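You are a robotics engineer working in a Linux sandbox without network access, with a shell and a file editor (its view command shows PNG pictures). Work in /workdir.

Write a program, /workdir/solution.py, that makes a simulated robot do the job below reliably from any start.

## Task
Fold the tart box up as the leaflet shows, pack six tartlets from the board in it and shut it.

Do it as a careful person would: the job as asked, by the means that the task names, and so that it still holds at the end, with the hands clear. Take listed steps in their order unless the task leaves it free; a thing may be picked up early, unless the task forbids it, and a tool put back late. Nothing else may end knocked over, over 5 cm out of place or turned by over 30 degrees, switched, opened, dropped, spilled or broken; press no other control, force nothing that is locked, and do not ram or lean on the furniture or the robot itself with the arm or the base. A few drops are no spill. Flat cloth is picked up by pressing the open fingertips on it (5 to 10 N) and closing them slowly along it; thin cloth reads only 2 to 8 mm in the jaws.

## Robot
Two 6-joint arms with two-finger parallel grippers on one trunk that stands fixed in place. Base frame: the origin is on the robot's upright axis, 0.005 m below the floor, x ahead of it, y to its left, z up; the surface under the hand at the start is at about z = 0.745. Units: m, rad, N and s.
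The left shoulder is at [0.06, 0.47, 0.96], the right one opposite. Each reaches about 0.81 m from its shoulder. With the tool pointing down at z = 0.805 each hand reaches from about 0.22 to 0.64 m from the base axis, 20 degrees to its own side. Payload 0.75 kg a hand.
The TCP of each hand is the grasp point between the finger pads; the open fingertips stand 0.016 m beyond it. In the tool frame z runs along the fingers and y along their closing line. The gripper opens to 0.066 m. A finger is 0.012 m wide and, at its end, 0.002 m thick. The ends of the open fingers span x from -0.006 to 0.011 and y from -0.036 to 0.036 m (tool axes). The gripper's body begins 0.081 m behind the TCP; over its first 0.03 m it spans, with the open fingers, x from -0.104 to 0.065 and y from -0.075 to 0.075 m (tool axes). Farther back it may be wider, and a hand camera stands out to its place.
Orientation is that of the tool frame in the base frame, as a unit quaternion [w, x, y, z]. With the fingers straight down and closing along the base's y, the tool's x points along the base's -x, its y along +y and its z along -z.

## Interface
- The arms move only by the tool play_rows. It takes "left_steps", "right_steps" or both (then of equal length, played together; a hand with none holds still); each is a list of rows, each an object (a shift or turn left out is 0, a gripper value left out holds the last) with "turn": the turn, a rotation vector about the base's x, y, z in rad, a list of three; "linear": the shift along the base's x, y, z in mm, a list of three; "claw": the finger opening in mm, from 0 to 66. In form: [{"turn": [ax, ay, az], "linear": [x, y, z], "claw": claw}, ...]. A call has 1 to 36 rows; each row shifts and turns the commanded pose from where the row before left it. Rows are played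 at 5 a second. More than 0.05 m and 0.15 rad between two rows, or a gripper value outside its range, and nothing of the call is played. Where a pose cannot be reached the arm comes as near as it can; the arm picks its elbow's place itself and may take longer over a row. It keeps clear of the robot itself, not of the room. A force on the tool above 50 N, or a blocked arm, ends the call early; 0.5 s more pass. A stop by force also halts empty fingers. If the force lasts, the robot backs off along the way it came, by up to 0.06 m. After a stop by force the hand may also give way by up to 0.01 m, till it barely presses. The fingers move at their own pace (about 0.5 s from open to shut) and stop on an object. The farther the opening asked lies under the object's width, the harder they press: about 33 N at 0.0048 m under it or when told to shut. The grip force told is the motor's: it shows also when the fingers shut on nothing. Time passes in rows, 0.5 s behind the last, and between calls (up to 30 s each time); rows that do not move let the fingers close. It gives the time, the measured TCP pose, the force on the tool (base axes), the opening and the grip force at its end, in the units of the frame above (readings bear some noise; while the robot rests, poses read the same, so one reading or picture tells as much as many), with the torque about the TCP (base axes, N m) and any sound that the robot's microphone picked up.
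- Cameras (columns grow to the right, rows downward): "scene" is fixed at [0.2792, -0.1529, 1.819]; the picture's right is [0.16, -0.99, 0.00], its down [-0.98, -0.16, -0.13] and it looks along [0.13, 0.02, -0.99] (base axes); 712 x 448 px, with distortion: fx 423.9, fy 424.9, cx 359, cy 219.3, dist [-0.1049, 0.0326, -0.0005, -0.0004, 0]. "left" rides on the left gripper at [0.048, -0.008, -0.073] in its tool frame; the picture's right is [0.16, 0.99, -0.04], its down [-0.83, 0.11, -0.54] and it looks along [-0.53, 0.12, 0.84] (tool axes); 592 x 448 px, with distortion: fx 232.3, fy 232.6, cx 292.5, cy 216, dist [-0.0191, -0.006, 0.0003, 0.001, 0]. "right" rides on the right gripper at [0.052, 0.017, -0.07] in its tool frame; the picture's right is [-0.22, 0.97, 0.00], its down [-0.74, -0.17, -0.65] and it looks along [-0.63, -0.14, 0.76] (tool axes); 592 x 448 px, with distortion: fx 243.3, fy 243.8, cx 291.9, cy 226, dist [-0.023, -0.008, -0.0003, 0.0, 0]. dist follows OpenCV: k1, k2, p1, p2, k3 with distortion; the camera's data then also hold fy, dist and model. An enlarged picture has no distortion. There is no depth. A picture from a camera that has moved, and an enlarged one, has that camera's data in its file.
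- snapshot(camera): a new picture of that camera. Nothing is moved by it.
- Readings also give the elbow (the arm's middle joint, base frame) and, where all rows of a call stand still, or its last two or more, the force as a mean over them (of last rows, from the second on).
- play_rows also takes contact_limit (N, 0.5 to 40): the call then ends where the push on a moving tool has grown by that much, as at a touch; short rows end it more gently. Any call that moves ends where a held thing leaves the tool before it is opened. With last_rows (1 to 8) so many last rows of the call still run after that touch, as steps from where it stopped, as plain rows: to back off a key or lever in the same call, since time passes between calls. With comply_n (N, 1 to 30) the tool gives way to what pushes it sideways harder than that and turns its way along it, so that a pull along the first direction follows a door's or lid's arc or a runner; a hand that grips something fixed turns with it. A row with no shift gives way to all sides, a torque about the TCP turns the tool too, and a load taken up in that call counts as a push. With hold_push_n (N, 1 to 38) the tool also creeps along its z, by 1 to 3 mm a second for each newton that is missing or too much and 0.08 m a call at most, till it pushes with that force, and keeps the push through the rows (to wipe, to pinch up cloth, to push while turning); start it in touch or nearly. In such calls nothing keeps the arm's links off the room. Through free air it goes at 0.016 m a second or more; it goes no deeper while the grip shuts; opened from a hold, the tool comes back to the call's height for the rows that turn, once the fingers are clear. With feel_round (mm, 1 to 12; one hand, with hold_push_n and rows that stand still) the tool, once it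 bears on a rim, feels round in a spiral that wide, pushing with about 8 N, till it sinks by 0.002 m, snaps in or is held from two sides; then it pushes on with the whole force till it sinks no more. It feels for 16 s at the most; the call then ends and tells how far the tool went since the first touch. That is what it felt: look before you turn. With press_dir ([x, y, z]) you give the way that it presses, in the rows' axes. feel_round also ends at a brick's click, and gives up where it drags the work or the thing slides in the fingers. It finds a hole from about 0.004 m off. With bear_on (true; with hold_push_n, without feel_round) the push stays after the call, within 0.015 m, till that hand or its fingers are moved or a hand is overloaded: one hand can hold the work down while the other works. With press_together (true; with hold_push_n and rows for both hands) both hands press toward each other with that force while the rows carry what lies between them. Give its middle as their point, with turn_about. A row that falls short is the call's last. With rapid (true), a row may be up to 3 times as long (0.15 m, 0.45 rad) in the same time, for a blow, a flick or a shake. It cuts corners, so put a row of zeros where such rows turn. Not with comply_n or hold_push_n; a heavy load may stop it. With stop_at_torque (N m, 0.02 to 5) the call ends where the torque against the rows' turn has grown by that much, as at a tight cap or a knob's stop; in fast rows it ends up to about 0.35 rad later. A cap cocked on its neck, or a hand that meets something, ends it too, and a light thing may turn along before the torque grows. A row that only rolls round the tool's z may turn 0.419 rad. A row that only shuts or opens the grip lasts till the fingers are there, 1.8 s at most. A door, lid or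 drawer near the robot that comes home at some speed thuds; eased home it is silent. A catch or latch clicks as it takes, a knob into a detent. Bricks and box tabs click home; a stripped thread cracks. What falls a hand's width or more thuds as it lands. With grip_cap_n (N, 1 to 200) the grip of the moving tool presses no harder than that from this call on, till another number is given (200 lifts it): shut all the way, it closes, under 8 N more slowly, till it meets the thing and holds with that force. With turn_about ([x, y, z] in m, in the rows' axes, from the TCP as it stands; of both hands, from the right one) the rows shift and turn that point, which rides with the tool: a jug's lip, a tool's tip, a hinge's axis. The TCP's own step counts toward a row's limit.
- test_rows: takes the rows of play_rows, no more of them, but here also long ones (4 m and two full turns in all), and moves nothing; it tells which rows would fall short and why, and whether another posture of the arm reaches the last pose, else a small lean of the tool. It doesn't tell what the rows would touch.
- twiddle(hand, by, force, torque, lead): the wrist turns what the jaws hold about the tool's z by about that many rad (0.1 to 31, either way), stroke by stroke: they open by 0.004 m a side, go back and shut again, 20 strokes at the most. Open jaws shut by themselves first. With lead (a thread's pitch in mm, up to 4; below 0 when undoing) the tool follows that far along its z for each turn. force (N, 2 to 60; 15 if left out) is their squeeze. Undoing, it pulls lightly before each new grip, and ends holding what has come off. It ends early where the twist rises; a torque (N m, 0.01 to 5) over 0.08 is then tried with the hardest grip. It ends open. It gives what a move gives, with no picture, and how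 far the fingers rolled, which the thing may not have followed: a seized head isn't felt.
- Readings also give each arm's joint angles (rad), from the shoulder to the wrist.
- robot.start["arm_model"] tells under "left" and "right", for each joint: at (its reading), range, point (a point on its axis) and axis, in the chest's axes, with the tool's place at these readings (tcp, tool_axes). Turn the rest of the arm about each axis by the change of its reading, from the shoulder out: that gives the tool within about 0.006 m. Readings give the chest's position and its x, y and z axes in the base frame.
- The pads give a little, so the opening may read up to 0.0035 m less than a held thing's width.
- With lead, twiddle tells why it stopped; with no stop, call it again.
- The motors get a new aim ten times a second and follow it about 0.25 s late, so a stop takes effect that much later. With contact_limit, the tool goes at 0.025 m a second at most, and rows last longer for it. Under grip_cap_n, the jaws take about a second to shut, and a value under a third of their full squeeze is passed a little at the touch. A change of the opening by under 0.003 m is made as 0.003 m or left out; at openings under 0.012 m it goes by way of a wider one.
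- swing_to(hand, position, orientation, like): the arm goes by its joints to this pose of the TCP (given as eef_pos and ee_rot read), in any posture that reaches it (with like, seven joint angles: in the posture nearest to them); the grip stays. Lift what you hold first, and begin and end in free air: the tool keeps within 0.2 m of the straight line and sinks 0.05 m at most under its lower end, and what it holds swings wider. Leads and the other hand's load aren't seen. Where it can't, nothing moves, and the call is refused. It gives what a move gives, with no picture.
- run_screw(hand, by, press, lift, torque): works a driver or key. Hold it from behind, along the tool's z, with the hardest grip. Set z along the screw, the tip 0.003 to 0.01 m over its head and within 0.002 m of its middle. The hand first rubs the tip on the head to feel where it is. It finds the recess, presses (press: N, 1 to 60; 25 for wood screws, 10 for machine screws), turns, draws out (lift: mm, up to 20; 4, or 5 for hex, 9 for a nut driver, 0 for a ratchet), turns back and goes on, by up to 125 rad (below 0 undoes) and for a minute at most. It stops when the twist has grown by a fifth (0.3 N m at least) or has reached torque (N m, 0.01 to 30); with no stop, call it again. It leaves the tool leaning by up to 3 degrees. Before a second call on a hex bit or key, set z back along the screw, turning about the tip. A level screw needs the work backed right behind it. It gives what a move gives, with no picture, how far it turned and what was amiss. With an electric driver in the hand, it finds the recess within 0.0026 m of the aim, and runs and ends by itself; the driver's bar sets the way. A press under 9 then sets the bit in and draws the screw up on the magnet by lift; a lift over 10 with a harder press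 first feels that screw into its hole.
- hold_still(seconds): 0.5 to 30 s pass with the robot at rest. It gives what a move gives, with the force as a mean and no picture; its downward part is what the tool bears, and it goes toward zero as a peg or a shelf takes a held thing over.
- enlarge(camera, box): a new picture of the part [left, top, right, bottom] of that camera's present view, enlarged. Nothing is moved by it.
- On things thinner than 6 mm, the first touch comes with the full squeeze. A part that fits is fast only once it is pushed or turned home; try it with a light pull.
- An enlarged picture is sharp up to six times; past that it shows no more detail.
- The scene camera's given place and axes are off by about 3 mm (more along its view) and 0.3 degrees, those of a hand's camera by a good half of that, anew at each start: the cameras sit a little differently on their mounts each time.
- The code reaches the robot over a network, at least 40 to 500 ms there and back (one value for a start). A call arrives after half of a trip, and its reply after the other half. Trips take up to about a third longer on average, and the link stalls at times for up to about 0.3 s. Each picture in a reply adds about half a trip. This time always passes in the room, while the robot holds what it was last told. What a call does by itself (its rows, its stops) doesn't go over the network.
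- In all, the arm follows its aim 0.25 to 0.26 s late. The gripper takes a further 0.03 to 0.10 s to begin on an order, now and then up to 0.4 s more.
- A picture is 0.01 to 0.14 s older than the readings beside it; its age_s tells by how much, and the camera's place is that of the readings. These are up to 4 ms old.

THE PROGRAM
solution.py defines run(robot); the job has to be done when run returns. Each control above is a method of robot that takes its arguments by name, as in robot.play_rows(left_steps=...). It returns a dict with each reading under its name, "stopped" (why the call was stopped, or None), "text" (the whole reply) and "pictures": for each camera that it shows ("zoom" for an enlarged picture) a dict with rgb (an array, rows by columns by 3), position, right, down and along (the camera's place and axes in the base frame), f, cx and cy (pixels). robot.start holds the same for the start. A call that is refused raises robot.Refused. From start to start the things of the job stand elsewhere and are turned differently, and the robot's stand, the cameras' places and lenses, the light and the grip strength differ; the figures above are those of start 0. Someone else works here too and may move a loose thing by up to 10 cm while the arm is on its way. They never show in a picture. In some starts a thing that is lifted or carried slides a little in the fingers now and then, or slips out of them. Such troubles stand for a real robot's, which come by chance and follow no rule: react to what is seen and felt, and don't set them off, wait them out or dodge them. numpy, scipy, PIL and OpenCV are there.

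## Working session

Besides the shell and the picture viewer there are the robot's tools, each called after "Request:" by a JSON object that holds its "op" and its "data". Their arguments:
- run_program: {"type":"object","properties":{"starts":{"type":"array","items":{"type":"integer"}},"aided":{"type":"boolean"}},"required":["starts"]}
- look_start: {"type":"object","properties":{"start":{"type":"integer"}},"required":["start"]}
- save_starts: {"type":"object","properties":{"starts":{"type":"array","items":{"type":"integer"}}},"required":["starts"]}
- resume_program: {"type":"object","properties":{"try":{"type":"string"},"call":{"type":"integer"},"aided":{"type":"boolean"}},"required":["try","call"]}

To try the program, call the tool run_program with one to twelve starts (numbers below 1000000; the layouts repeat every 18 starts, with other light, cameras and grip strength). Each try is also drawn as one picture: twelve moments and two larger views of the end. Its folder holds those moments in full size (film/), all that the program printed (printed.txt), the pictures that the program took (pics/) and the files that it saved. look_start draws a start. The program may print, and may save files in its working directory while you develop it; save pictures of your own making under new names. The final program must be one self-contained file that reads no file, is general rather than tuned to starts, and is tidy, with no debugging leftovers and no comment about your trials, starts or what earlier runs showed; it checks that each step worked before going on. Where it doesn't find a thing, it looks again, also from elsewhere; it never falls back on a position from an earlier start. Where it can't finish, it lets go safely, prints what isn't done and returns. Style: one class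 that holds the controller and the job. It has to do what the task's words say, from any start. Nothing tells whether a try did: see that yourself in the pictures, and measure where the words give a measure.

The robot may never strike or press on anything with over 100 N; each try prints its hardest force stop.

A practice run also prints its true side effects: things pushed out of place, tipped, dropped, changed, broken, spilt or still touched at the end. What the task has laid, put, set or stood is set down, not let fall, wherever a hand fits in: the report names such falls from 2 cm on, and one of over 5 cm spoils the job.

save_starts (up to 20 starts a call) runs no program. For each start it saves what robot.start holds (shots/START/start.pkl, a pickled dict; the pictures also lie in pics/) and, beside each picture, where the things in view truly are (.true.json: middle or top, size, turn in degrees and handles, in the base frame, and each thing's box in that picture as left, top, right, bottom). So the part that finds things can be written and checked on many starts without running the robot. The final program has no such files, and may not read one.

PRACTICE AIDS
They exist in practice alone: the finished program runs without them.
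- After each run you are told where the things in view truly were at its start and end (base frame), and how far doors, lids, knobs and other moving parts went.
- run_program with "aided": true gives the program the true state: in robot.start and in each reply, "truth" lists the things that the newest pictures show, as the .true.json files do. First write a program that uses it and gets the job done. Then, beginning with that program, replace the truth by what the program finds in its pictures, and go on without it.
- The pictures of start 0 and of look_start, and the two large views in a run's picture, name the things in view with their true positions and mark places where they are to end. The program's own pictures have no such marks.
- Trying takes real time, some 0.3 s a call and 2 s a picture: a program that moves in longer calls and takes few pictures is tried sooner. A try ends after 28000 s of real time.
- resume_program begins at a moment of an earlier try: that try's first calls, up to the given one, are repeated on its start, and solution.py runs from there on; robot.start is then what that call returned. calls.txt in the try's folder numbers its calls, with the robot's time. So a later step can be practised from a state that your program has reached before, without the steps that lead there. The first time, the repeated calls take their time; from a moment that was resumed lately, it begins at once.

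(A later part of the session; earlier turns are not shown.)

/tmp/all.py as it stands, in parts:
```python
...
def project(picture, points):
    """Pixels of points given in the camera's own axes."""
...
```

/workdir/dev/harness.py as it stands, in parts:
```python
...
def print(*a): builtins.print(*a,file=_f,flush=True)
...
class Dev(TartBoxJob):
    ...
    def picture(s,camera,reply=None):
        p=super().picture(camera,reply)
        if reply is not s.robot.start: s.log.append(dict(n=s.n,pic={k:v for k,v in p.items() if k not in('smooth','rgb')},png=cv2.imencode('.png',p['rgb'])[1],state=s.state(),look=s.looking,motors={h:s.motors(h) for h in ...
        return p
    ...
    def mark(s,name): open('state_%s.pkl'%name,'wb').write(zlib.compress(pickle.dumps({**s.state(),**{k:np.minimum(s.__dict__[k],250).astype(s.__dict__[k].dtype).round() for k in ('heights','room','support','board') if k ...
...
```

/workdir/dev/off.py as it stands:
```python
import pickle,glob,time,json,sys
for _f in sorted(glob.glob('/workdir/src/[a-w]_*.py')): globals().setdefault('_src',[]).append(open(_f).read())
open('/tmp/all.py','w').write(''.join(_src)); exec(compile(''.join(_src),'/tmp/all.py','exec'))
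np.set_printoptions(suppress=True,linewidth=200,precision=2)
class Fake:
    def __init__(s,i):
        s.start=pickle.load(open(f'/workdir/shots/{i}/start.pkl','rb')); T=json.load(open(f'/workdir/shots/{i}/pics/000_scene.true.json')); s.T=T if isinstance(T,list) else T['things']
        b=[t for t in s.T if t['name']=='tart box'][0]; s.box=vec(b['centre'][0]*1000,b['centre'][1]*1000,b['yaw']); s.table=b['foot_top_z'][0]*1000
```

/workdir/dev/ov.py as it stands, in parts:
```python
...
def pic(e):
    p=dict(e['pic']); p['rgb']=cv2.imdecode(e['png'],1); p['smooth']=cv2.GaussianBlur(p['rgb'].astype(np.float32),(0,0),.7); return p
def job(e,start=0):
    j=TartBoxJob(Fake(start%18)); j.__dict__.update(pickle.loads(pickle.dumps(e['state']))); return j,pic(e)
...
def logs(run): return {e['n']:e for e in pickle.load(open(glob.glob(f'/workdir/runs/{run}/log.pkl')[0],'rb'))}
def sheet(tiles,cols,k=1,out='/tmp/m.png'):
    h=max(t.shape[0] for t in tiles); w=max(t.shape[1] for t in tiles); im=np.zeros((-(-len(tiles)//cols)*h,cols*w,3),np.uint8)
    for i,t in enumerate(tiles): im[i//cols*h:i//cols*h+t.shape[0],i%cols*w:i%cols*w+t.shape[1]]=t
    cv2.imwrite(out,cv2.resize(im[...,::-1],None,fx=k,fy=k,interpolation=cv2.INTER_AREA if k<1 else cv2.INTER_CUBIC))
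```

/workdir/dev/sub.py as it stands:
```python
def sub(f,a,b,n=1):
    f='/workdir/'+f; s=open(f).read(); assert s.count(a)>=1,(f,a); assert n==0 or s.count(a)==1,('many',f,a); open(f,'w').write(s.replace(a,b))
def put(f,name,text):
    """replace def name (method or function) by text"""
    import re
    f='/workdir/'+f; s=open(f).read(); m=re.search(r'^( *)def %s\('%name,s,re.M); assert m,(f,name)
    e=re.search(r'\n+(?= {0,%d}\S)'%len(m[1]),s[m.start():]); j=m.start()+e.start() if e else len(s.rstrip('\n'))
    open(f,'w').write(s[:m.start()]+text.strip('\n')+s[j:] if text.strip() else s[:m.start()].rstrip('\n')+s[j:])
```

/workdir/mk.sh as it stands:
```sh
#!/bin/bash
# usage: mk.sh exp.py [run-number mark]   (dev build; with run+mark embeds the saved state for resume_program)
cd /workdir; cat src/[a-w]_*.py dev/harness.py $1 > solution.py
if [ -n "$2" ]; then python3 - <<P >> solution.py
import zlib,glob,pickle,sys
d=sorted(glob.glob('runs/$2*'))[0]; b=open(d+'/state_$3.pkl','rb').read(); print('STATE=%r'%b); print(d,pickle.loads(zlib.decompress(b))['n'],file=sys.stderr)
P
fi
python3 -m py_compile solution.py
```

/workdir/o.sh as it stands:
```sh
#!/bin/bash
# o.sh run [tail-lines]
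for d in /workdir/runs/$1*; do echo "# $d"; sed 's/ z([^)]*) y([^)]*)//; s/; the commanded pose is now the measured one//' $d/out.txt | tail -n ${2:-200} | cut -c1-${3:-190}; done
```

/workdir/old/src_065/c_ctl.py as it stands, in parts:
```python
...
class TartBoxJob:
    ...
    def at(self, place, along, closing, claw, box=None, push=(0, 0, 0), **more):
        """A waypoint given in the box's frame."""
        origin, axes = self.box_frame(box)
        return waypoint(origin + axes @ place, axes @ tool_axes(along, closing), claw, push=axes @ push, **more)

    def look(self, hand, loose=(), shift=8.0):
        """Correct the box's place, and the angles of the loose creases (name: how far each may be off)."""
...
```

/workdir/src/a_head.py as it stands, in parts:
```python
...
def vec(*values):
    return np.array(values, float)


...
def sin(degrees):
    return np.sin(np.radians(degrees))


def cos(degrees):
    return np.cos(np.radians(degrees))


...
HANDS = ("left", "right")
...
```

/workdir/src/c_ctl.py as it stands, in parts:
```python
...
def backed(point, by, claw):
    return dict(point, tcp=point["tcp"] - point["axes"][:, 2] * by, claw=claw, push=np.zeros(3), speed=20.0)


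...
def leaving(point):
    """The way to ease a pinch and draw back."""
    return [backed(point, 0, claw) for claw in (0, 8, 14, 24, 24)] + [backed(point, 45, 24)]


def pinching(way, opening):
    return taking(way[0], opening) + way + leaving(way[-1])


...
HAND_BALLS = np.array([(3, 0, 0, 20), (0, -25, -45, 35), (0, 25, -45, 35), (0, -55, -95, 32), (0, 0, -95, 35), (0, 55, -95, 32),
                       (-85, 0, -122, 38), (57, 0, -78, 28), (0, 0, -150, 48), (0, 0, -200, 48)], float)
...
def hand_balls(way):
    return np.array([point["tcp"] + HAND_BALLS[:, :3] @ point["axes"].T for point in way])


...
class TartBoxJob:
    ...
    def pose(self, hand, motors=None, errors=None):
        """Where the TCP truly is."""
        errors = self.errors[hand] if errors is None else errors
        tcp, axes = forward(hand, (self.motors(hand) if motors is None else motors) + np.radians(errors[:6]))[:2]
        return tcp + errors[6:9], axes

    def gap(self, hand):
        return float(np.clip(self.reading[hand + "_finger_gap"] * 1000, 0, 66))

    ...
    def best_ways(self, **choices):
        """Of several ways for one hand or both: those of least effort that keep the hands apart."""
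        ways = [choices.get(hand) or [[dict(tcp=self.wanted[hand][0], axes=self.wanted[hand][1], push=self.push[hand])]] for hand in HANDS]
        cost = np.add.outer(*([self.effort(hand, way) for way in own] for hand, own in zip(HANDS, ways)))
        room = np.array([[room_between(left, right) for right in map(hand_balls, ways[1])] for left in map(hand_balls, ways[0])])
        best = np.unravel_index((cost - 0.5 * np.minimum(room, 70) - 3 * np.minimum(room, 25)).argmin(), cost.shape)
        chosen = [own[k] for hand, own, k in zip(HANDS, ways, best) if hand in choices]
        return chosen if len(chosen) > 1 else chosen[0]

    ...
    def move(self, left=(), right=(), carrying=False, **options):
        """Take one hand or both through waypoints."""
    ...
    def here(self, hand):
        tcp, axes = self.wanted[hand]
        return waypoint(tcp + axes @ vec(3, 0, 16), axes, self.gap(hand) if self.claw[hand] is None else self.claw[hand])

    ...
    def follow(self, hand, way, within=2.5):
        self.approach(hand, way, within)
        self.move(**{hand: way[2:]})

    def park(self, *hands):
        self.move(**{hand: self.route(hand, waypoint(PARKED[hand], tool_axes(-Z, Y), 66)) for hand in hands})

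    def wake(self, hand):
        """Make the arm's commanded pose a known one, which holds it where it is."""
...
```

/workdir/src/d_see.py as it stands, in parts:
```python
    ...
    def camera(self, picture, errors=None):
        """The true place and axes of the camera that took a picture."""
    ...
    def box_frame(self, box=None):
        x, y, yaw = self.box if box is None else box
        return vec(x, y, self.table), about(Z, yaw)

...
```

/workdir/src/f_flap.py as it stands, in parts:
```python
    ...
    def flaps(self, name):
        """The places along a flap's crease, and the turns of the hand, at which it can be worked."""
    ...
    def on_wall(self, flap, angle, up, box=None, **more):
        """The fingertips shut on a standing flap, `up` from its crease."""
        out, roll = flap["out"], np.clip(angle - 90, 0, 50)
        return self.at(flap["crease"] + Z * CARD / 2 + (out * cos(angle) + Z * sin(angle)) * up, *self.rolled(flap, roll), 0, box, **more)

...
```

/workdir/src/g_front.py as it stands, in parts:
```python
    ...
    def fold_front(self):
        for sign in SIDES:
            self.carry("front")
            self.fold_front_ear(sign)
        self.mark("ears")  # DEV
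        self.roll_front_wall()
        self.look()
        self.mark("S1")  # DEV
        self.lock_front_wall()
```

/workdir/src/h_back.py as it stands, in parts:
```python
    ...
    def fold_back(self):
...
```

Request:
{"op": "resume_program", "data": {"try": "072_start1", "call": 132, "aided": true}}

```text
start 1: the program ran to its end; ended at 365 s after 12 calls; force stops 0; side effects: tart box front is still touched; tart box inner is still touched; picture: runs/074_start1/film.png
truly, at the start (base frame, m): tart box middle [0.391, 0.235, 0.742], turned 10.0 degrees; tartlet middle [0.488, -0.198, 0.763], turned -54.0 degrees; tart box inside top [0.391, 0.237, 0.743], turned 10.0 degrees; tartlet middle [0.394, -0.262, 0.763], turned 91.0 degrees; tartlet middle [0.463, -0.292, 0.763], turned -55.0 degrees; tartlet middle [0.383, -0.202, 0.763], turned 24.0 degrees; tartlet middle [0.312, -0.253, 0.763], turned -78.0 degrees; tartlet middle [0.317, -0.185, 0.763], turned 72.0 degrees; tart box inner wall middle [0.419, 0.074, 0.742], turned to 0.0 degrees (shut 90.0, open 0.0); tart box wall top middle [0.415, 0.1, 0.742], turned to -0.0 degrees (shut 90.0, open 0.0); tart box left front ear middle [0.292, 0.104, 0.742], turned to -0.0 degrees (shut 90.0, open 0.0); tart box front wall middle [0.41, 0.126, 0.742], turned to -0.0 degrees (shut 90.0, open 0.0); tart box left side middle [0.273, 0.215, 0.742], turned to 0.0 degrees (shut 90.0, open 0.0); tart box right front ear middle [0.529, 0.145, 0.742], turned to -0.0 degrees (shut 90.0, open 0.0); board middle [0.388, -0.228, 0.746], turned 83.0 degrees; tart box right side middle [0.51, 0.256, 0.742], turned to 0.0 degrees (shut 90.0, open 0.0)
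truly, at the end (base frame, m): tart box middle [0.376, 0.198, 0.742], turned 20.0 degrees; tartlet middle [0.488, -0.198, 0.763], turned -54.0 degrees; tart box inside top [0.375, 0.2, 0.743], turned 20.0 degrees; tartlet middle [0.394, -0.262, 0.763], turned 91.0 degrees; tartlet middle [0.463, -0.292, 0.763], turned -55.0 degrees; tartlet middle [0.383, -0.202, 0.763], turned 24.0 degrees; tartlet middle [0.317, -0.185, 0.763], turned 72.0 degrees; tart box inner wall middle [0.397, 0.141, 0.784], turned to 12.2 degrees (shut 90.0, open 0.0); tart box wall top middle [0.406, 0.117, 0.789], turned to 94.6 degrees (shut 90.0, open 0.0); tart box front wall middle [0.407, 0.115, 0.765], turned to 85.7 degrees (shut 90.0, open 0.0); tart box left front ear middle [0.342, 0.096, 0.765], turned to 89.4 degrees (shut 90.0, open 0.0); tart box left side middle [0.286, 0.165, 0.765], turned to 89.9 degrees (shut 90.0, open 0.0); tart box right side middle [0.467, 0.232, 0.765], turned to 89.9 degrees (shut 90.0, open 0.0); tart box left back ear middle [0.247, 0.267, 0.765], turned to -1.1 degrees (shut 90.0, open 0.0); tart box right back ear middle [0.429, 0.335, 0.765], turned to -1.1 degrees (shut 90.0, open 0.0); tart box back wall middle [0.338, 0.302, 0.742], turned to -0.0 degrees (shut 90.0, open 0.0)
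truly, parts that move: tart box inner wall turns from 90 (shut) to 0 (open) degrees: 0 at the start, 0 to 12.3 on the way, 12.2 at the end; tart box wall top turns from 90 (shut) to 0 (open) degrees: -0 at the start, -0 to 96.9 on the way, 94.6 at the end; tart box left front ear turns from 90 (shut) to 0 (open) degrees: -0 at the start, -0 to 89.4 on the way, 89.4 at the end; tart box front wall turns from 90 (shut) to 0 (open) degrees: -0 at the start, -0 to 85.7 on the way, 85.7 at the end; tart box left side turns from 90 (shut) to 0 (open) degrees: 0 at the start, 0 to 90 on the way, 89.9 at the end; tart box right front ear turns from 90 (shut) to 0 (open) degrees: -0 at the start, -0 to -0 on the way, -0 at the end; tart box right side turns from 90 (shut) to 0 (open) degrees: 0 at the start, 0 to 91.7 on the way, 89.9 at the end; tart box left back ear turns from 90 (shut) to 0 (open) degrees: -1.1 at the start, -1.1 to -1.1 on the way, -1.1 at the end
```

```bash
cd /workdir && ./o.sh 074
```

```text
# /workdir/runs/074_start1
136 lock_front_wall: L(107.2 -66.0 33.4)(107.0 -121.8 33.3) F(10 -6 -3) g53.8/0 rF(-0 -1 16) iw=3 wt=96 ls=90 rs=92
137 lock_front_wall: L(107.1 -66.0 33.4)(107.3 -121.8 33.4) F(11 -5 -4) g53.8/0 rF(-1 -1 16) 
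138 lock_front_wall: L(106.9 -65.9 33.4)(106.9 -121.7 33.5) F(15 -7 -2) g53.8/0 rF(-0 -1 17) 
139 lock_front_wall: L(115.9 -62.6 62.7)(115.7 -118.4 62.4) F(10 -8 -3) g53.8/0 rF(0 -1 16) rs=90
140 lock_front_wall: L(55.9 -51.0 57.3)(55.8 -106.8 57.2) F(2 -0 2) g53.8/0 rF(-1 -2 16) 
141 lock_front_wall: L(53.0 -50.2 47.8)(53.1 -106.3 47.8) F(-1 -1 20) g54.1/2 rF(0 1 16) wt=97 fw=85
  !! ['stopped in row 8 (right hand): the arm was blocked (hand on something outside)']
REFUSED it found no way there; nothing moved
TROUBLE stopped in row 8 (right hand): the arm was blocked (hand on something outside) ['run', 'exp', 'lock_front_wall', 'park', 'move', 'move1', 'move']
== mark end 144 t=365
```

```bash
cd /workdir && ls runs/074_start1/pics runs/074_start1/film | head -30; python3 - <<'E'
import cv2,glob
a=cv2.imread('/workdir/runs/074_start1/film.png')[600:]
cv2.imwrite('/tmp/m.png',a)
E
```

```text
runs/074_start1/film:
00_342s.png
01_342s.png
02_343s.png
03_343s.png
04_343s.png
05_361s.png
06_361s.png
07_363s.png
08_363s.png
09_363s.png
10_365s.png
11_365s.png

runs/074_start1/pics:
170_zoom.json
170_zoom.png
171_scene.json
171_scene.png
181_scene.json
181_scene.png
```

View /tmp/m.png

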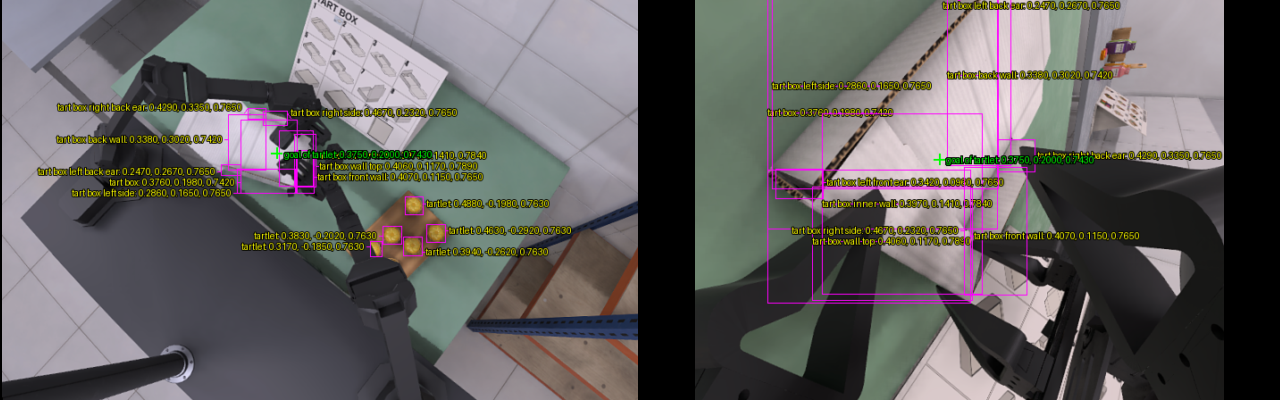

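```bash
cd /workdir
python3 - <<'E'
exec(open('dev/sub.py').read())
put('src/g_front.py','lock_front_wall','''
    def seat_far_ear(self):
        """Stand the far side upright, which lets its ear slip in under the front wall's top."""
        self.follow("left", self.best_ways(left=[pinching([self.on_wall(flap, angle, 28) for angle in (*range(86, 95), 94, 92, 90)], 36)
                                                 for flap in self.flaps("right side")]))

    def lock_front_wall(self):
        """One finger of the left hand backs the front wall while the other turns the inner wall down, till its tabs click in."""
        def way(steps, sense, lean):
            return [dict(self.at(vec(55, s - 86.5, z), -Z * cos(lean) + X * sin(lean), Y * sense, claw, finger=sense, gap=max(claw, s),
                                 push=-Z * push, speed=5), hold=(sense, lean)) for s, z, claw, push in steps]

        take = [(37, 110, 54, 0), (37, 58, 54, 0), (37, 49, 54, 5), (37, 42, 54, 5)]
        down = [(36, 34, 48, 5), (34, 28, 40, 3), (30, 25, 32, 2), (26, 23, 27, 2), (23, 18, 23.5, 2), (22, 12, 23.5, 3), (22, 10, 23.5, 3)]
        squeeze = [(20, 11, 0, 0), (12, 14, 0, 0)] + [(10, 16, 0, 0)] * 4
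        home = [(10, 13, 0, push) for push in (8, 16, *[24] * 6, 10)]
        taken = self.best_ways(left=[way(take, sense, lean) for sense in (1, -1) for lean in (-8, 0, 8)])
        hold = taken[0]["hold"]
        self.follow("left", taken, within=2)
        self.move(right=[backed(self.here("right"), by, 28) for by in (10, 90)])
        self.park("right")
        self.move(way(down, *hold))
        for _ in range(4):
            self.move(way(squeeze, *hold))
            if self.gap("left") < 10.5:
                break
        self.move(way(home, *hold))
        self.move(leaving(way(home, *hold)[-1]))
        self.angles["inner wall"] = 90
        self.park("left")
        self.look({"front wall": 10})
''')
sub('src/g_front.py','''        self.lock_front_wall()''','''        self.seat_far_ear()
        self.lock_front_wall()''')
sub('src/c_ctl.py','''        best = np.unravel_index((cost - 0.5 * np.minimum(room, 70) - 3 * np.minimum(room, 25)).argmin(), cost.shape)
''','''        best = np.unravel_index((cost + np.interp(room, (-100, 0, 25, 70), (3000, 110, 22, 0))).argmin(), cost.shape)
        if cost[best] > 100 or room[best] < 10: print("plan", round(cost[best]), round(room[best]))  # DEV
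''')
E
cat > dev/x2.py <<'E'
def exp(g):
    SPLIT['lock_front_wall']=3
    g.seat_far_ear(); g.lock_front_wall(); g.mark('front')
    if g.clicks==2: g.fold_back()
E
./mk.sh dev/x2.py 072_start1 S1
```

```text
runs/072_start1 132
```

Request:
{"op": "resume_program", "data": {"try": "072_start1", "call": 132, "aided": true}}

```text
start 1: the program ran to its end; ended at 390 s after 23 calls; force stops 0; side effects: none; picture: runs/075_start1/film.png
truly, at the start (base frame, m): tart box middle [0.391, 0.235, 0.742], turned 10.0 degrees; tartlet middle [0.488, -0.198, 0.763], turned -54.0 degrees; tart box inside top [0.391, 0.237, 0.743], turned 10.0 degrees; tartlet middle [0.394, -0.262, 0.763], turned 91.0 degrees; tartlet middle [0.463, -0.292, 0.763], turned -55.0 degrees; tartlet middle [0.383, -0.202, 0.763], turned 24.0 degrees; tartlet middle [0.312, -0.253, 0.763], turned -78.0 degrees; tartlet middle [0.317, -0.185, 0.763], turned 72.0 degrees; tart box inner wall middle [0.419, 0.074, 0.742], turned to 0.0 degrees (shut 90.0, open 0.0); tart box wall top middle [0.415, 0.1, 0.742], turned to -0.0 degrees (shut 90.0, open 0.0); tart box left front ear middle [0.292, 0.104, 0.742], turned to -0.0 degrees (shut 90.0, open 0.0); tart box front wall middle [0.41, 0.126, 0.742], turned to -0.0 degrees (shut 90.0, open 0.0); tart box left side middle [0.273, 0.215, 0.742], turned to 0.0 degrees (shut 90.0, open 0.0); tart box right front ear middle [0.529, 0.145, 0.742], turned to -0.0 degrees (shut 90.0, open 0.0); board middle [0.388, -0.228, 0.746], turned 83.0 degrees; tart box right side middle [0.51, 0.256, 0.742], turned to 0.0 degrees (shut 90.0, open 0.0)
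truly, at the end (base frame, m): tart box middle [0.413, 0.236, 0.742], turned -2.0 degrees; tartlet middle [0.488, -0.198, 0.763], turned -54.0 degrees; tart box inside top [0.413, 0.237, 0.743], turned -2.0 degrees; tartlet middle [0.394, -0.262, 0.763], turned 91.0 degrees; tartlet middle [0.463, -0.292, 0.763], turned -55.0 degrees; tartlet middle [0.383, -0.202, 0.763], turned 24.0 degrees; tartlet middle [0.312, -0.253, 0.763], turned -78.0 degrees; tartlet middle [0.317, -0.185, 0.763], turned 72.0 degrees; tart box lid flap middle [0.425, 0.551, 0.742], turned to 0.3 degrees (shut 90.0, open 0.0); tart box left lid wing middle [0.311, 0.458, 0.742], turned to 0.1 degrees (shut 90.0, open 0.0); tart box lid middle [0.421, 0.451, 0.742], turned to 0.0 degrees (shut 90.0, open 0.0); tart box left back ear middle [0.32, 0.349, 0.765], turned to -1.1 degrees (shut 90.0, open 0.0); board middle [0.388, -0.228, 0.746], turned 83.0 degrees; tart box right lid wing middle [0.531, 0.45, 0.742], turned to 0.9 degrees (shut 90.0, open 0.0); tart box back wall middle [0.417, 0.346, 0.742], turned to -0.0 degrees (shut 90.0, open 0.0)
truly, parts that move: tart box inner wall turns from 90 (shut) to 0 (open) degrees: 0 at the start, 0 to 109.1 on the way, 102.5 at the end; tart box wall top turns from 90 (shut) to 0 (open) degrees: -0 at the start, -0 to 97.5 on the way, 76.4 at the end; tart box left front ear turns from 90 (shut) to 0 (open) degrees: -0 at the start, -0 to 90.3 on the way, 89.7 at the end; tart box front wall turns from 90 (shut) to 0 (open) degrees: -0 at the start, -0 to 90 on the way, 89.6 at the end; tart box left side turns from 90 (shut) to 0 (open) degrees: 0 at the start, 0 to 90.1 on the way, 88.5 at the end; tart box right front ear turns from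 90 (shut) to 0 (open) degrees: -0 at the start, -0 to -0 on the way, -0 at the end; tart box right side turns from 90 (shut) to 0 (open) degrees: 0 at the start, 0 to 91.4 on the way, 88.5 at the end; tart box left back ear turns from 90 (shut) to 0 (open) degrees: -1.1 at the start, -1.1 to -1.1 on the way, -1.1 at the end
```

```bash
cd /workdir && ./o.sh 075
```

```text
# /workdir/runs/075_start1
135 seat_far_ear: L(97.9 46.1 74.8) F(2 -0 -4) g23.8/0 iw=3 wt=96 fw=85 ls=90 rs=90
plan 64 10
137 lock_front_wall: L(53.1 -50.0 47.9)(52.8 -106.1 47.9) F(0 -0 20) g54.1/1 rF(-0 0 15) wt=97
138 lock_front_wall: lF(2 -2 8) R(-70.2 -141.8 105.7) F(4 7 -3) g27.9/0 box=(-18 -37 28) iw=18 wt=93 lfe=90 fw=86
140 lock_front_wall: L(53.6 -57.9 25.2)(53.5 -92.0 25.3) F(-1 0 7) g32.1/2 box=(15 -2 1) iw=42 wt=97 fw=88
  !! ['stopped in row 5 (left hand): the held thing left the tool']
143 lock_front_wall: L(57.1 -65.9 15.1)(57.3 -91.5 15.2) F(-6 5 9) g23.6/4 box=(18 -0 -0) iw=61 fw=89
144 lock_front_wall: L(57.5 -65.8 13.7)(57.6 -91.6 14.0) F(-3 4 10) g23.8/5 
145 lock_front_wall: L(59.6 -74.0 21.1)(59.7 -92.1 21.2) F(-1 -0 1) g16.1/30 box=(20 -2 -0)tilt2 iw=90 wt=78 ls=88 rs=88 bw=2
146 lock_front_wall: L(60.1 -74.7 21.1)(60.2 -92.5 21.2) F(1 -1 2) g15.8/30 box=(20 -3 -0)tilt2 iw=91
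147 lock_front_wall: L(57.7 -77.5 17.1)(57.8 -87.7 17.1) F(-2 1 -0) g8.2/29 box=(18 2 -0) iw=109 wt=71 fw=90 bw=0
148 lock_front_wall: L(57.7 -77.5 17.1)(57.8 -87.7 17.1) F(-1 1 -1) g8.2/29 
149 lock_front_wall: L(58.3 -78.0 13.8)(58.4 -88.4 13.8) F(1 -0 27) g8.4/28 iw=108 wt=73
150 lock_front_wall: L(58.4 -78.0 13.5)(58.4 -88.4 13.5) F(3 -1 26) g8.4/28 iw=105 wt=75
151 lock_front_wall: L(58.2 -77.7 13.8)(58.3 -88.1 13.9) F(-2 2 15) g8.4/29 iw=104 wt=76 ls=89 rs=89
152 lock_front_wall: L(58.8 -75.2 12.1)(58.9 -91.5 12.2) F(0 0 2) g14.3/0 iw=102 ls=88 rs=88
153 lock_front_wall: L(62.8 -70.1 55.2)(62.8 -96.4 55.1) F(1 -0 -4) g24.3/0 
155 look (17 1 -0) fw~88 371/23 box=0 rlw=1
== mark front 155 t=390
== mark end 155 t=390
```

```bash
cd /workdir && python3 - <<'E'
exec(open('/workdir/dev/ov.py').read())
L=logs('074*'); e=L[max(L)]; j,p=job(e,1)
o,B=j.box_frame()
W={}
for h in HANDS:
    t,a=j.pose(h,e['motors'][h]); W[h]=hand_balls([dict(tcp=t,axes=a)]); print(h,(t-o)@B,(B.T@a).T.round(2).tolist())
D=np.linalg.norm(W['left'][0][:,None]-W['right'][0][None],axis=-1)-HAND_BALLS[:,3:]-HAND_BALLS[:,3]
print(D.round(0))
eye,ax=j.camera(p); k=6
im=cv2.resize(p['rgb'],None,fx=k,fy=k,interpolation=cv2.INTER_CUBIC); im=(255*(im/255.)**.5).astype(np.uint8); raw=im.copy()
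for h,c in zip(HANDS,((255,0,0),(0,0,255))):
    for b,r in zip(W[h][0],HAND_BALLS[:,3]):
        q=(b-eye)@ax; u=project(p,q); cv2.circle(im,tuple(((u+.5)*k).astype(int).tolist()),int(r*p['f']/q[2]*k),c,1)
u=(project(p,(W['left'][0].mean(0)/2+W['right'][0].mean(0)/2-eye)@ax)*k).astype(int)
sheet([x[u[1]-330:u[1]+330,u[0]-330:u[0]+330] for x in(raw,im)],2)
E
```

```text
left [ 52.33 -78.26  64.04] [[0.99, 0.0, -0.14], [0.0, -1.0, -0.0], [-0.14, 0.0, -0.99]]
right [-67.17 -74.8   68.6 ] [[-0.99, -0.0, -0.11], [-0.09, 0.5, 0.86], [0.05, 0.87, -0.5]]
[[ 86.  77.  83. 110. 104. 122.  76. 150. 130. 172.]
 [ 82.  81.  69. 119.  97.  98.  66. 144. 122. 162.]
 [ 83.  64.  61.  88.  72.  82.  23. 128.  89. 125.]
 [119. 123.  98. 163. 130. 114.  98. 174. 150. 187.]
 [108.  97.  77. 125.  95.  85.  45. 149. 107. 140.]
 [121.  93.  82. 104.  79.  80.   5. 142.  79. 104.]
 [ 82.  73.  32. 105.  54.  18.  44.  96.  64.  97.]
 [153. 140. 131. 165. 145. 146.  84. 202. 157. 187.]
 [136. 123.  95. 148. 109.  87.  55. 163. 111. 136.]
 [178. 165. 132. 186. 143. 113.  89. 195. 137. 155.]]
```

View /tmp/m.png

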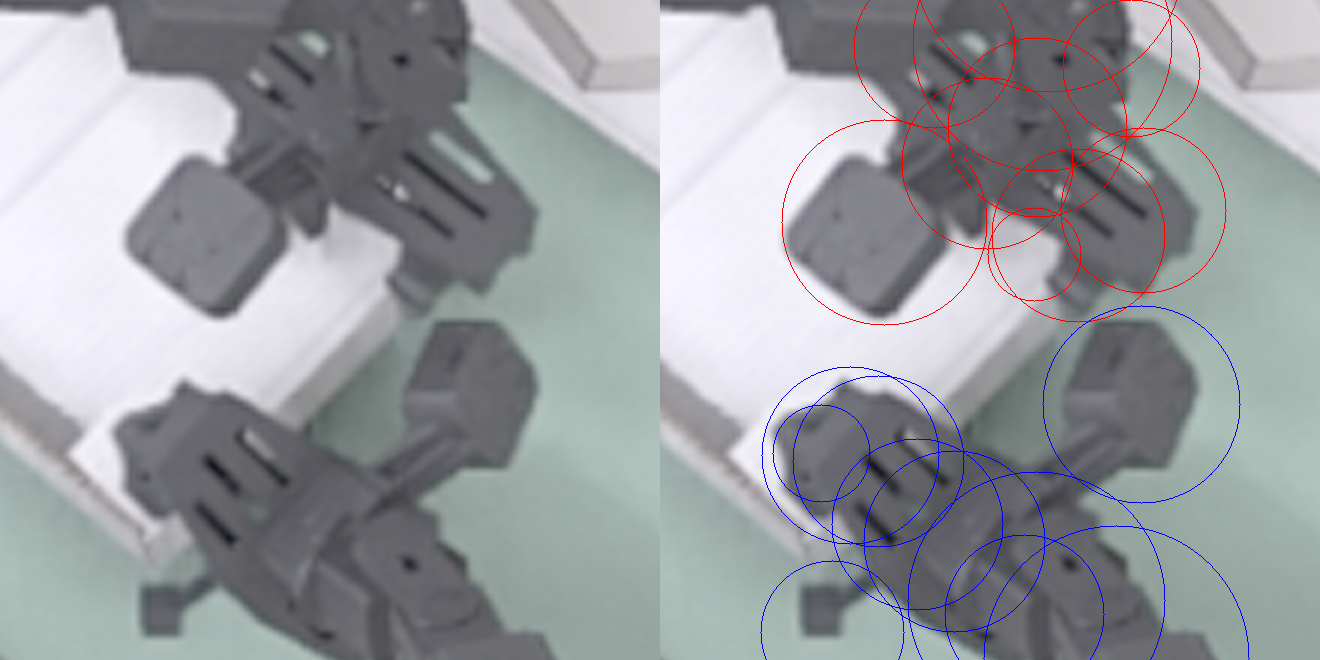

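```bash
cd /workdir && cat > dev/x2.py <<'E'
def exp(g):
    SPLIT['exp']=1
    g.picture('right')
    p=g.here('right')
    g.move(right=[dict(p,push=-Z*8)]); g.picture('right')
    g.move(right=[dict(p,tcp=p['tcp']+Z*k,push=-Z*4) for k in (3,6)]); g.picture('right')
E
./mk.sh dev/x2.py 072_start1 S1
```

```text
runs/072_start1 132
```

Request:
{"op": "resume_program", "data": {"try": "072_start1", "call": 132, "aided": true}}

```text
start 1: the program ran to its end; ended at 345 s after 7 calls; force stops 0; side effects: tart box inner is still touched; picture: runs/076_start1/film.png
truly, at the start (base frame, m): tart box middle [0.391, 0.235, 0.742], turned 10.0 degrees; tartlet middle [0.488, -0.198, 0.763], turned -54.0 degrees; tart box inside top [0.391, 0.237, 0.743], turned 10.0 degrees; tartlet middle [0.394, -0.262, 0.763], turned 91.0 degrees; tartlet middle [0.463, -0.292, 0.763], turned -55.0 degrees; tartlet middle [0.383, -0.202, 0.763], turned 24.0 degrees; tartlet middle [0.312, -0.253, 0.763], turned -78.0 degrees; tartlet middle [0.317, -0.185, 0.763], turned 72.0 degrees; tart box inner wall middle [0.419, 0.074, 0.742], turned to 0.0 degrees (shut 90.0, open 0.0); tart box wall top middle [0.415, 0.1, 0.742], turned to -0.0 degrees (shut 90.0, open 0.0); tart box left front ear middle [0.292, 0.104, 0.742], turned to -0.0 degrees (shut 90.0, open 0.0); tart box front wall middle [0.41, 0.126, 0.742], turned to -0.0 degrees (shut 90.0, open 0.0); tart box left side middle [0.273, 0.215, 0.742], turned to 0.0 degrees (shut 90.0, open 0.0); tart box right front ear middle [0.529, 0.145, 0.742], turned to -0.0 degrees (shut 90.0, open 0.0); board middle [0.388, -0.228, 0.746], turned 83.0 degrees; tart box right side middle [0.51, 0.256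, 0.742], turned to 0.0 degrees (shut 90.0, open 0.0)
truly, at the end (base frame, m): tart box middle [0.395, 0.236, 0.742], turned -2.0 degrees; tartlet middle [0.488, -0.198, 0.763], turned -54.0 degrees; tart box inside top [0.395, 0.237, 0.743], turned -2.0 degrees; tartlet middle [0.394, -0.262, 0.763], turned 91.0 degrees; tartlet middle [0.463, -0.292, 0.763], turned -55.0 degrees; tartlet middle [0.383, -0.202, 0.763], turned 24.0 degrees; tartlet middle [0.312, -0.253, 0.763], turned -78.0 degrees; tartlet middle [0.317, -0.185, 0.763], turned 72.0 degrees; tart box left front ear middle [0.325, 0.154, 0.766], turned to 89.1 degrees (shut 90.0, open 0.0); tart box wall top middle [0.392, 0.147, 0.789], turned to 90.1 degrees (shut 90.0, open 0.0); tart box inner wall middle [0.393, 0.174, 0.79], turned to 4.7 degrees (shut 90.0, open 0.0); tart box left side middle [0.298, 0.238, 0.765], turned to 88.6 degrees (shut 90.0, open 0.0); tart box front wall middle [0.392, 0.146, 0.765], turned to 83.7 degrees (shut 90.0, open 0.0); tart box left back ear middle [0.301, 0.348, 0.765], turned to -1.1 degrees (shut 90.0, open 0.0); tart box back wall middle [0.398, 0.346, 0.742], turned to -0.0 degrees (shut 90.0, open 0.0); tart box right side middle [0.492, 0.233, 0.765], turned to 88.0 degrees (shut 90.0, open 0.0)
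truly, parts that move: tart box inner wall turns from 90 (shut) to 0 (open) degrees: 0 at the start, 0 to 4.7 on the way, 4.7 at the end; tart box wall top turns from 90 (shut) to 0 (open) degrees: -0 at the start, -0 to 94.4 on the way, 90.1 at the end; tart box left front ear turns from 90 (shut) to 0 (open) degrees: -0 at the start, -0 to 89.3 on the way, 89.1 at the end; tart box front wall turns from 90 (shut) to 0 (open) degrees: -0 at the start, -0 to 85.7 on the way, 83.7 at the end; tart box left side turns from 90 (shut) to 0 (open) degrees: 0 at the start, 0 to 89.5 on the way, 88.6 at the end; tart box right front ear turns from 90 (shut) to 0 (open) degrees: -0 at the start, -0 to -0 on the way, -0 at the end; tart box right side turns from 90 (shut) to 0 (open) degrees: 0 at the start, 0 to 91.3 on the way, 88 at the end; tart box left back ear turns from 90 (shut) to 0 (open) degrees: -1.1 at the start, -1.1 to -1.1 on the way, -1.1 at the end
```

```bash
cd /workdir && ./o.sh 076; python3 - <<'E'
exec(open('/workdir/dev/ov.py').read())
L=logs('076*')
sheet([(255*(pic(e)['rgb'][130:350,90:390]/255.)**.7).astype(np.uint8) for e in L.values() if e['pic']['camera']=='right'][::2],2,2.2)
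E
```

```text
# /workdir/runs/076_start1
135 exp: R(-69.2 -60.6 61.3) F(-2 -5 10) g26.4/0 ls=90 rs=91
137 exp: R(-69.4 -60.5 63.0) F(1 3 -1) g27.4/0 wt=92 fw=85 ls=89 rs=89
138 exp: R(-69.5 -61.8 63.8) F(3 5 -2) g27.6/0 iw=5 wt=90 fw=84 rs=88
== mark end 139 t=345
```

View /tmp/m.png

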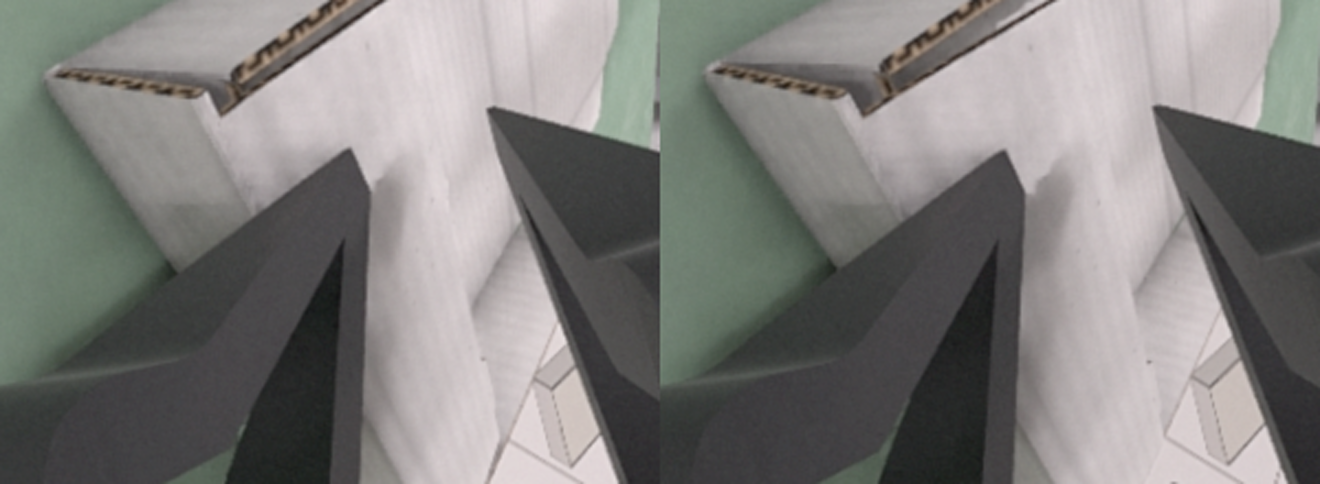

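```bash
cd /workdir && cat > dev/x2.py <<'E'
def exp(g):
    SPLIT['exp']=1
    g.seat_far_ear()
    def way(steps, sense=-1, lean=-8):
        return [g.at(vec(55, s - 86.5, z), -Z * cos(lean) + X * sin(lean), Y * sense, claw, finger=sense, gap=max(claw, s),push=-Z * push, speed=5) for s, z, claw, push in steps]
    g.follow('left',way([(37, 110, 54, 0), (37, 58, 54, 0),(37, 52, 54, 0), (37, 49, 54, 2),(37, 49, 54, 5), (37, 42, 54, 5)]))
    g.picture('left'); g.picture('right'); print(g.fresh)
    p=g.here('right')
    g.move(right=[backed(p,k,28) for k in (0,5,10,20)]); g.picture('left'); g.picture('right')
    g.move(right=[backed(p,k,28) for k in (30,45,60,90)])
E
./mk.sh dev/x2.py 072_start1 S1
```

```text
runs/072_start1 132
```

Request:
{"op": "resume_program", "data": {"try": "072_start1", "call": 132, "aided": true}}

```text
start 1: the program ran to its end; ended at 376 s after 21 calls; force stops 0; side effects: tart box inner is still touched; picture: runs/077_start1/film.png
truly, at the start (base frame, m): tart box middle [0.391, 0.235, 0.742], turned 10.0 degrees; tartlet middle [0.488, -0.198, 0.763], turned -54.0 degrees; tart box inside top [0.391, 0.237, 0.743], turned 10.0 degrees; tartlet middle [0.394, -0.262, 0.763], turned 91.0 degrees; tartlet middle [0.463, -0.292, 0.763], turned -55.0 degrees; tartlet middle [0.383, -0.202, 0.763], turned 24.0 degrees; tartlet middle [0.312, -0.253, 0.763], turned -78.0 degrees; tartlet middle [0.317, -0.185, 0.763], turned 72.0 degrees; tart box inner wall middle [0.419, 0.074, 0.742], turned to 0.0 degrees (shut 90.0, open 0.0); tart box wall top middle [0.415, 0.1, 0.742], turned to -0.0 degrees (shut 90.0, open 0.0); tart box left front ear middle [0.292, 0.104, 0.742], turned to -0.0 degrees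 (shut 90.0, open 0.0); tart box front wall middle [0.41, 0.126, 0.742], turned to -0.0 degrees (shut 90.0, open 0.0); tart box left side middle [0.273, 0.215, 0.742], turned to 0.0 degrees (shut 90.0, open 0.0); tart box right front ear middle [0.529, 0.145, 0.742], turned to -0.0 degrees (shut 90.0, open 0.0); board middle [0.388, -0.228, 0.746], turned 83.0 degrees; tart box right side middle [0.51, 0.256, 0.742], turned to 0.0 degrees (shut 90.0, open 0.0)
truly, at the end (base frame, m): tart box middle [0.373, 0.202, 0.742], turned 21.0 degrees; tartlet middle [0.488, -0.198, 0.763], turned -54.0 degrees; tart box inside top [0.373, 0.203, 0.743], turned 21.0 degrees; tartlet middle [0.394, -0.262, 0.763], turned 91.0 degrees; tartlet middle [0.463, -0.292, 0.763], turned -55.0 degrees; tartlet middle [0.383, -0.202, 0.763], turned 24.0 degrees; tartlet middle [0.312, -0.253, 0.763], turned -78.0 degrees; tartlet middle [0.317, -0.185, 0.763], turned 72.0 degrees; tart box right front ear middle [0.466, 0.148, 0.765], turned to 89.6 degrees (shut 90.0, open 0.0); tart box wall top middle [0.405, 0.121, 0.789], turned to 93.4 degrees (shut 90.0, open 0.0); tart box inner wall middle [0.395, 0.145, 0.781], turned to 19.5 degrees (shut 90.0, open 0.0); tart box front wall middle [0.405, 0.119, 0.765], turned to 86.1 degrees (shut 90.0, open 0.0); tart box left front ear middle [0.341, 0.1, 0.765], turned to 89.6 degrees (shut 90.0, open 0.0); tart box right side middle [0.463, 0.236, 0.765], turned to 90.0 degrees (shut 90.0, open 0.0); tart box left side middle [0.283, 0.167, 0.765], turned to 90.1 degrees (shut 90.0, open 0.0); tart box right back ear middle [0.424, 0.339, 0.765], turned to -1.1 degrees (shut 90.0, open 0.0)
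truly, parts that move: tart box inner wall turns from 90 (shut) to 0 (open) degrees: 0 at the start, 0 to 19.5 on the way, 19.5 at the end; tart box wall top turns from 90 (shut) to 0 (open) degrees: -0 at the start, -0 to 96.9 on the way, 93.4 at the end; tart box left front ear turns from 90 (shut) to 0 (open) degrees: -0 at the start, -0 to 89.6 on the way, 89.6 at the end; tart box front wall turns from 90 (shut) to 0 (open) degrees: -0 at the start, -0 to 86.1 on the way, 86.1 at the end; tart box left side turns from 90 (shut) to 0 (open) degrees: 0 at the start, 0 to 90.1 on the way, 90.1 at the end; tart box right front ear turns from 90 (shut) to 0 (open) degrees: -0 at the start, -0 to 89.6 on the way, 89.6 at the end; tart box right side turns from 90 (shut) to 0 (open) degrees: 0 at the start, 0 to 91.4 on the way, 90 at the end; tart box left back ear turns from 90 (shut) to 0 (open) degrees: -1.1 at the start, -1.1 to -1.1 on the way, -1.1 at the end
```

```bash
cd /workdir && ./o.sh 077; python3 - <<'E'
exec(open('/workdir/dev/ov.py').read())
L=logs('077*')
sheet([(255*(pic(e)['rgb']/255.)**.8).astype(np.uint8) for e in L.values() if e['pic']['camera']!='scene'],2,1)
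E
```

```text
# /workdir/runs/077_start1
135 seat_far_ear: L(97.9 46.1 74.8) F(2 -0 -4) g23.8/0 iw=3 wt=96 fw=85 ls=90 rs=90
138 exp: L(55.4 -50.0 51.4)(55.4 -105.8 51.5) F(1 -0 2) g53.8/0 rF(-0 -1 16) 
139 exp: L(54.9 -49.6 48.7)(54.9 -105.6 48.8) F(3 -1 9) g54.0/0 rF(-0 0 15) wt=97
140 exp: L(55.0 -49.7 48.4)(55.0 -105.5 48.8) F(4 -3 12) g53.8/0 rF(-0 0 16) 
141 exp: L(55.0 -49.8 48.1)(54.8 -105.6 48.3) F(-4 4 19) g53.8/0 rF(1 1 16) 
['tart box', 'tartlet', 'inside', 'tartlet', 'tartlet', 'tartlet', 'tartlet', 'tartlet', 'right front ear', 'left front ear', 'wall top', 'inner wall', 'front wall', 'left side', 'right side
144 exp: lF(-4 3 20) R(-68.8 -60.4 61.2) F(-1 -4 5) g27.2/0 rfe=89
145 exp: lF(-4 2 17) R(-69.6 -66.7 61.5) F(5 11 -6) g27.6/0 box=(-2 -3 2)tilt1 iw=5 wt=96
146 exp: lF(-5 2 19) R(-70.0 -72.7 61.5) F(6 12 -8) g27.7/0 box=(-4 -6 4)tilt1
147 exp: lF(-4 -0 18) R(-69.5 -82.7 61.5) F(6 13 -8) g27.9/0 box=(-9 -13 7)
150 exp: lF(-3 -1 17) R(-69.0 -93.0 61.3) F(7 13 -11) g28.1/1 box=(-13 -20 10) iw=6
151 exp: lF(-4 -2 19) R(-65.9 -108.8 65.3) F(9 14 -13) g28.3/2 box=(-19 -31 15)tilt1
152 exp: lF(-6 -4 19) R(-61.3 -123.9 72.8) F(10 15 -14) g28.5/2 box=(-25 -42 21)tilt4
153 exp: lF(1 -2 7) R(-73.3 -140.3 105.4) F(4 8 -5) g27.9/0 box=(-21 -34 23) iw=20 wt=93 lfe=90 fw=86 rfe=90
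== mark end 153 t=376
```

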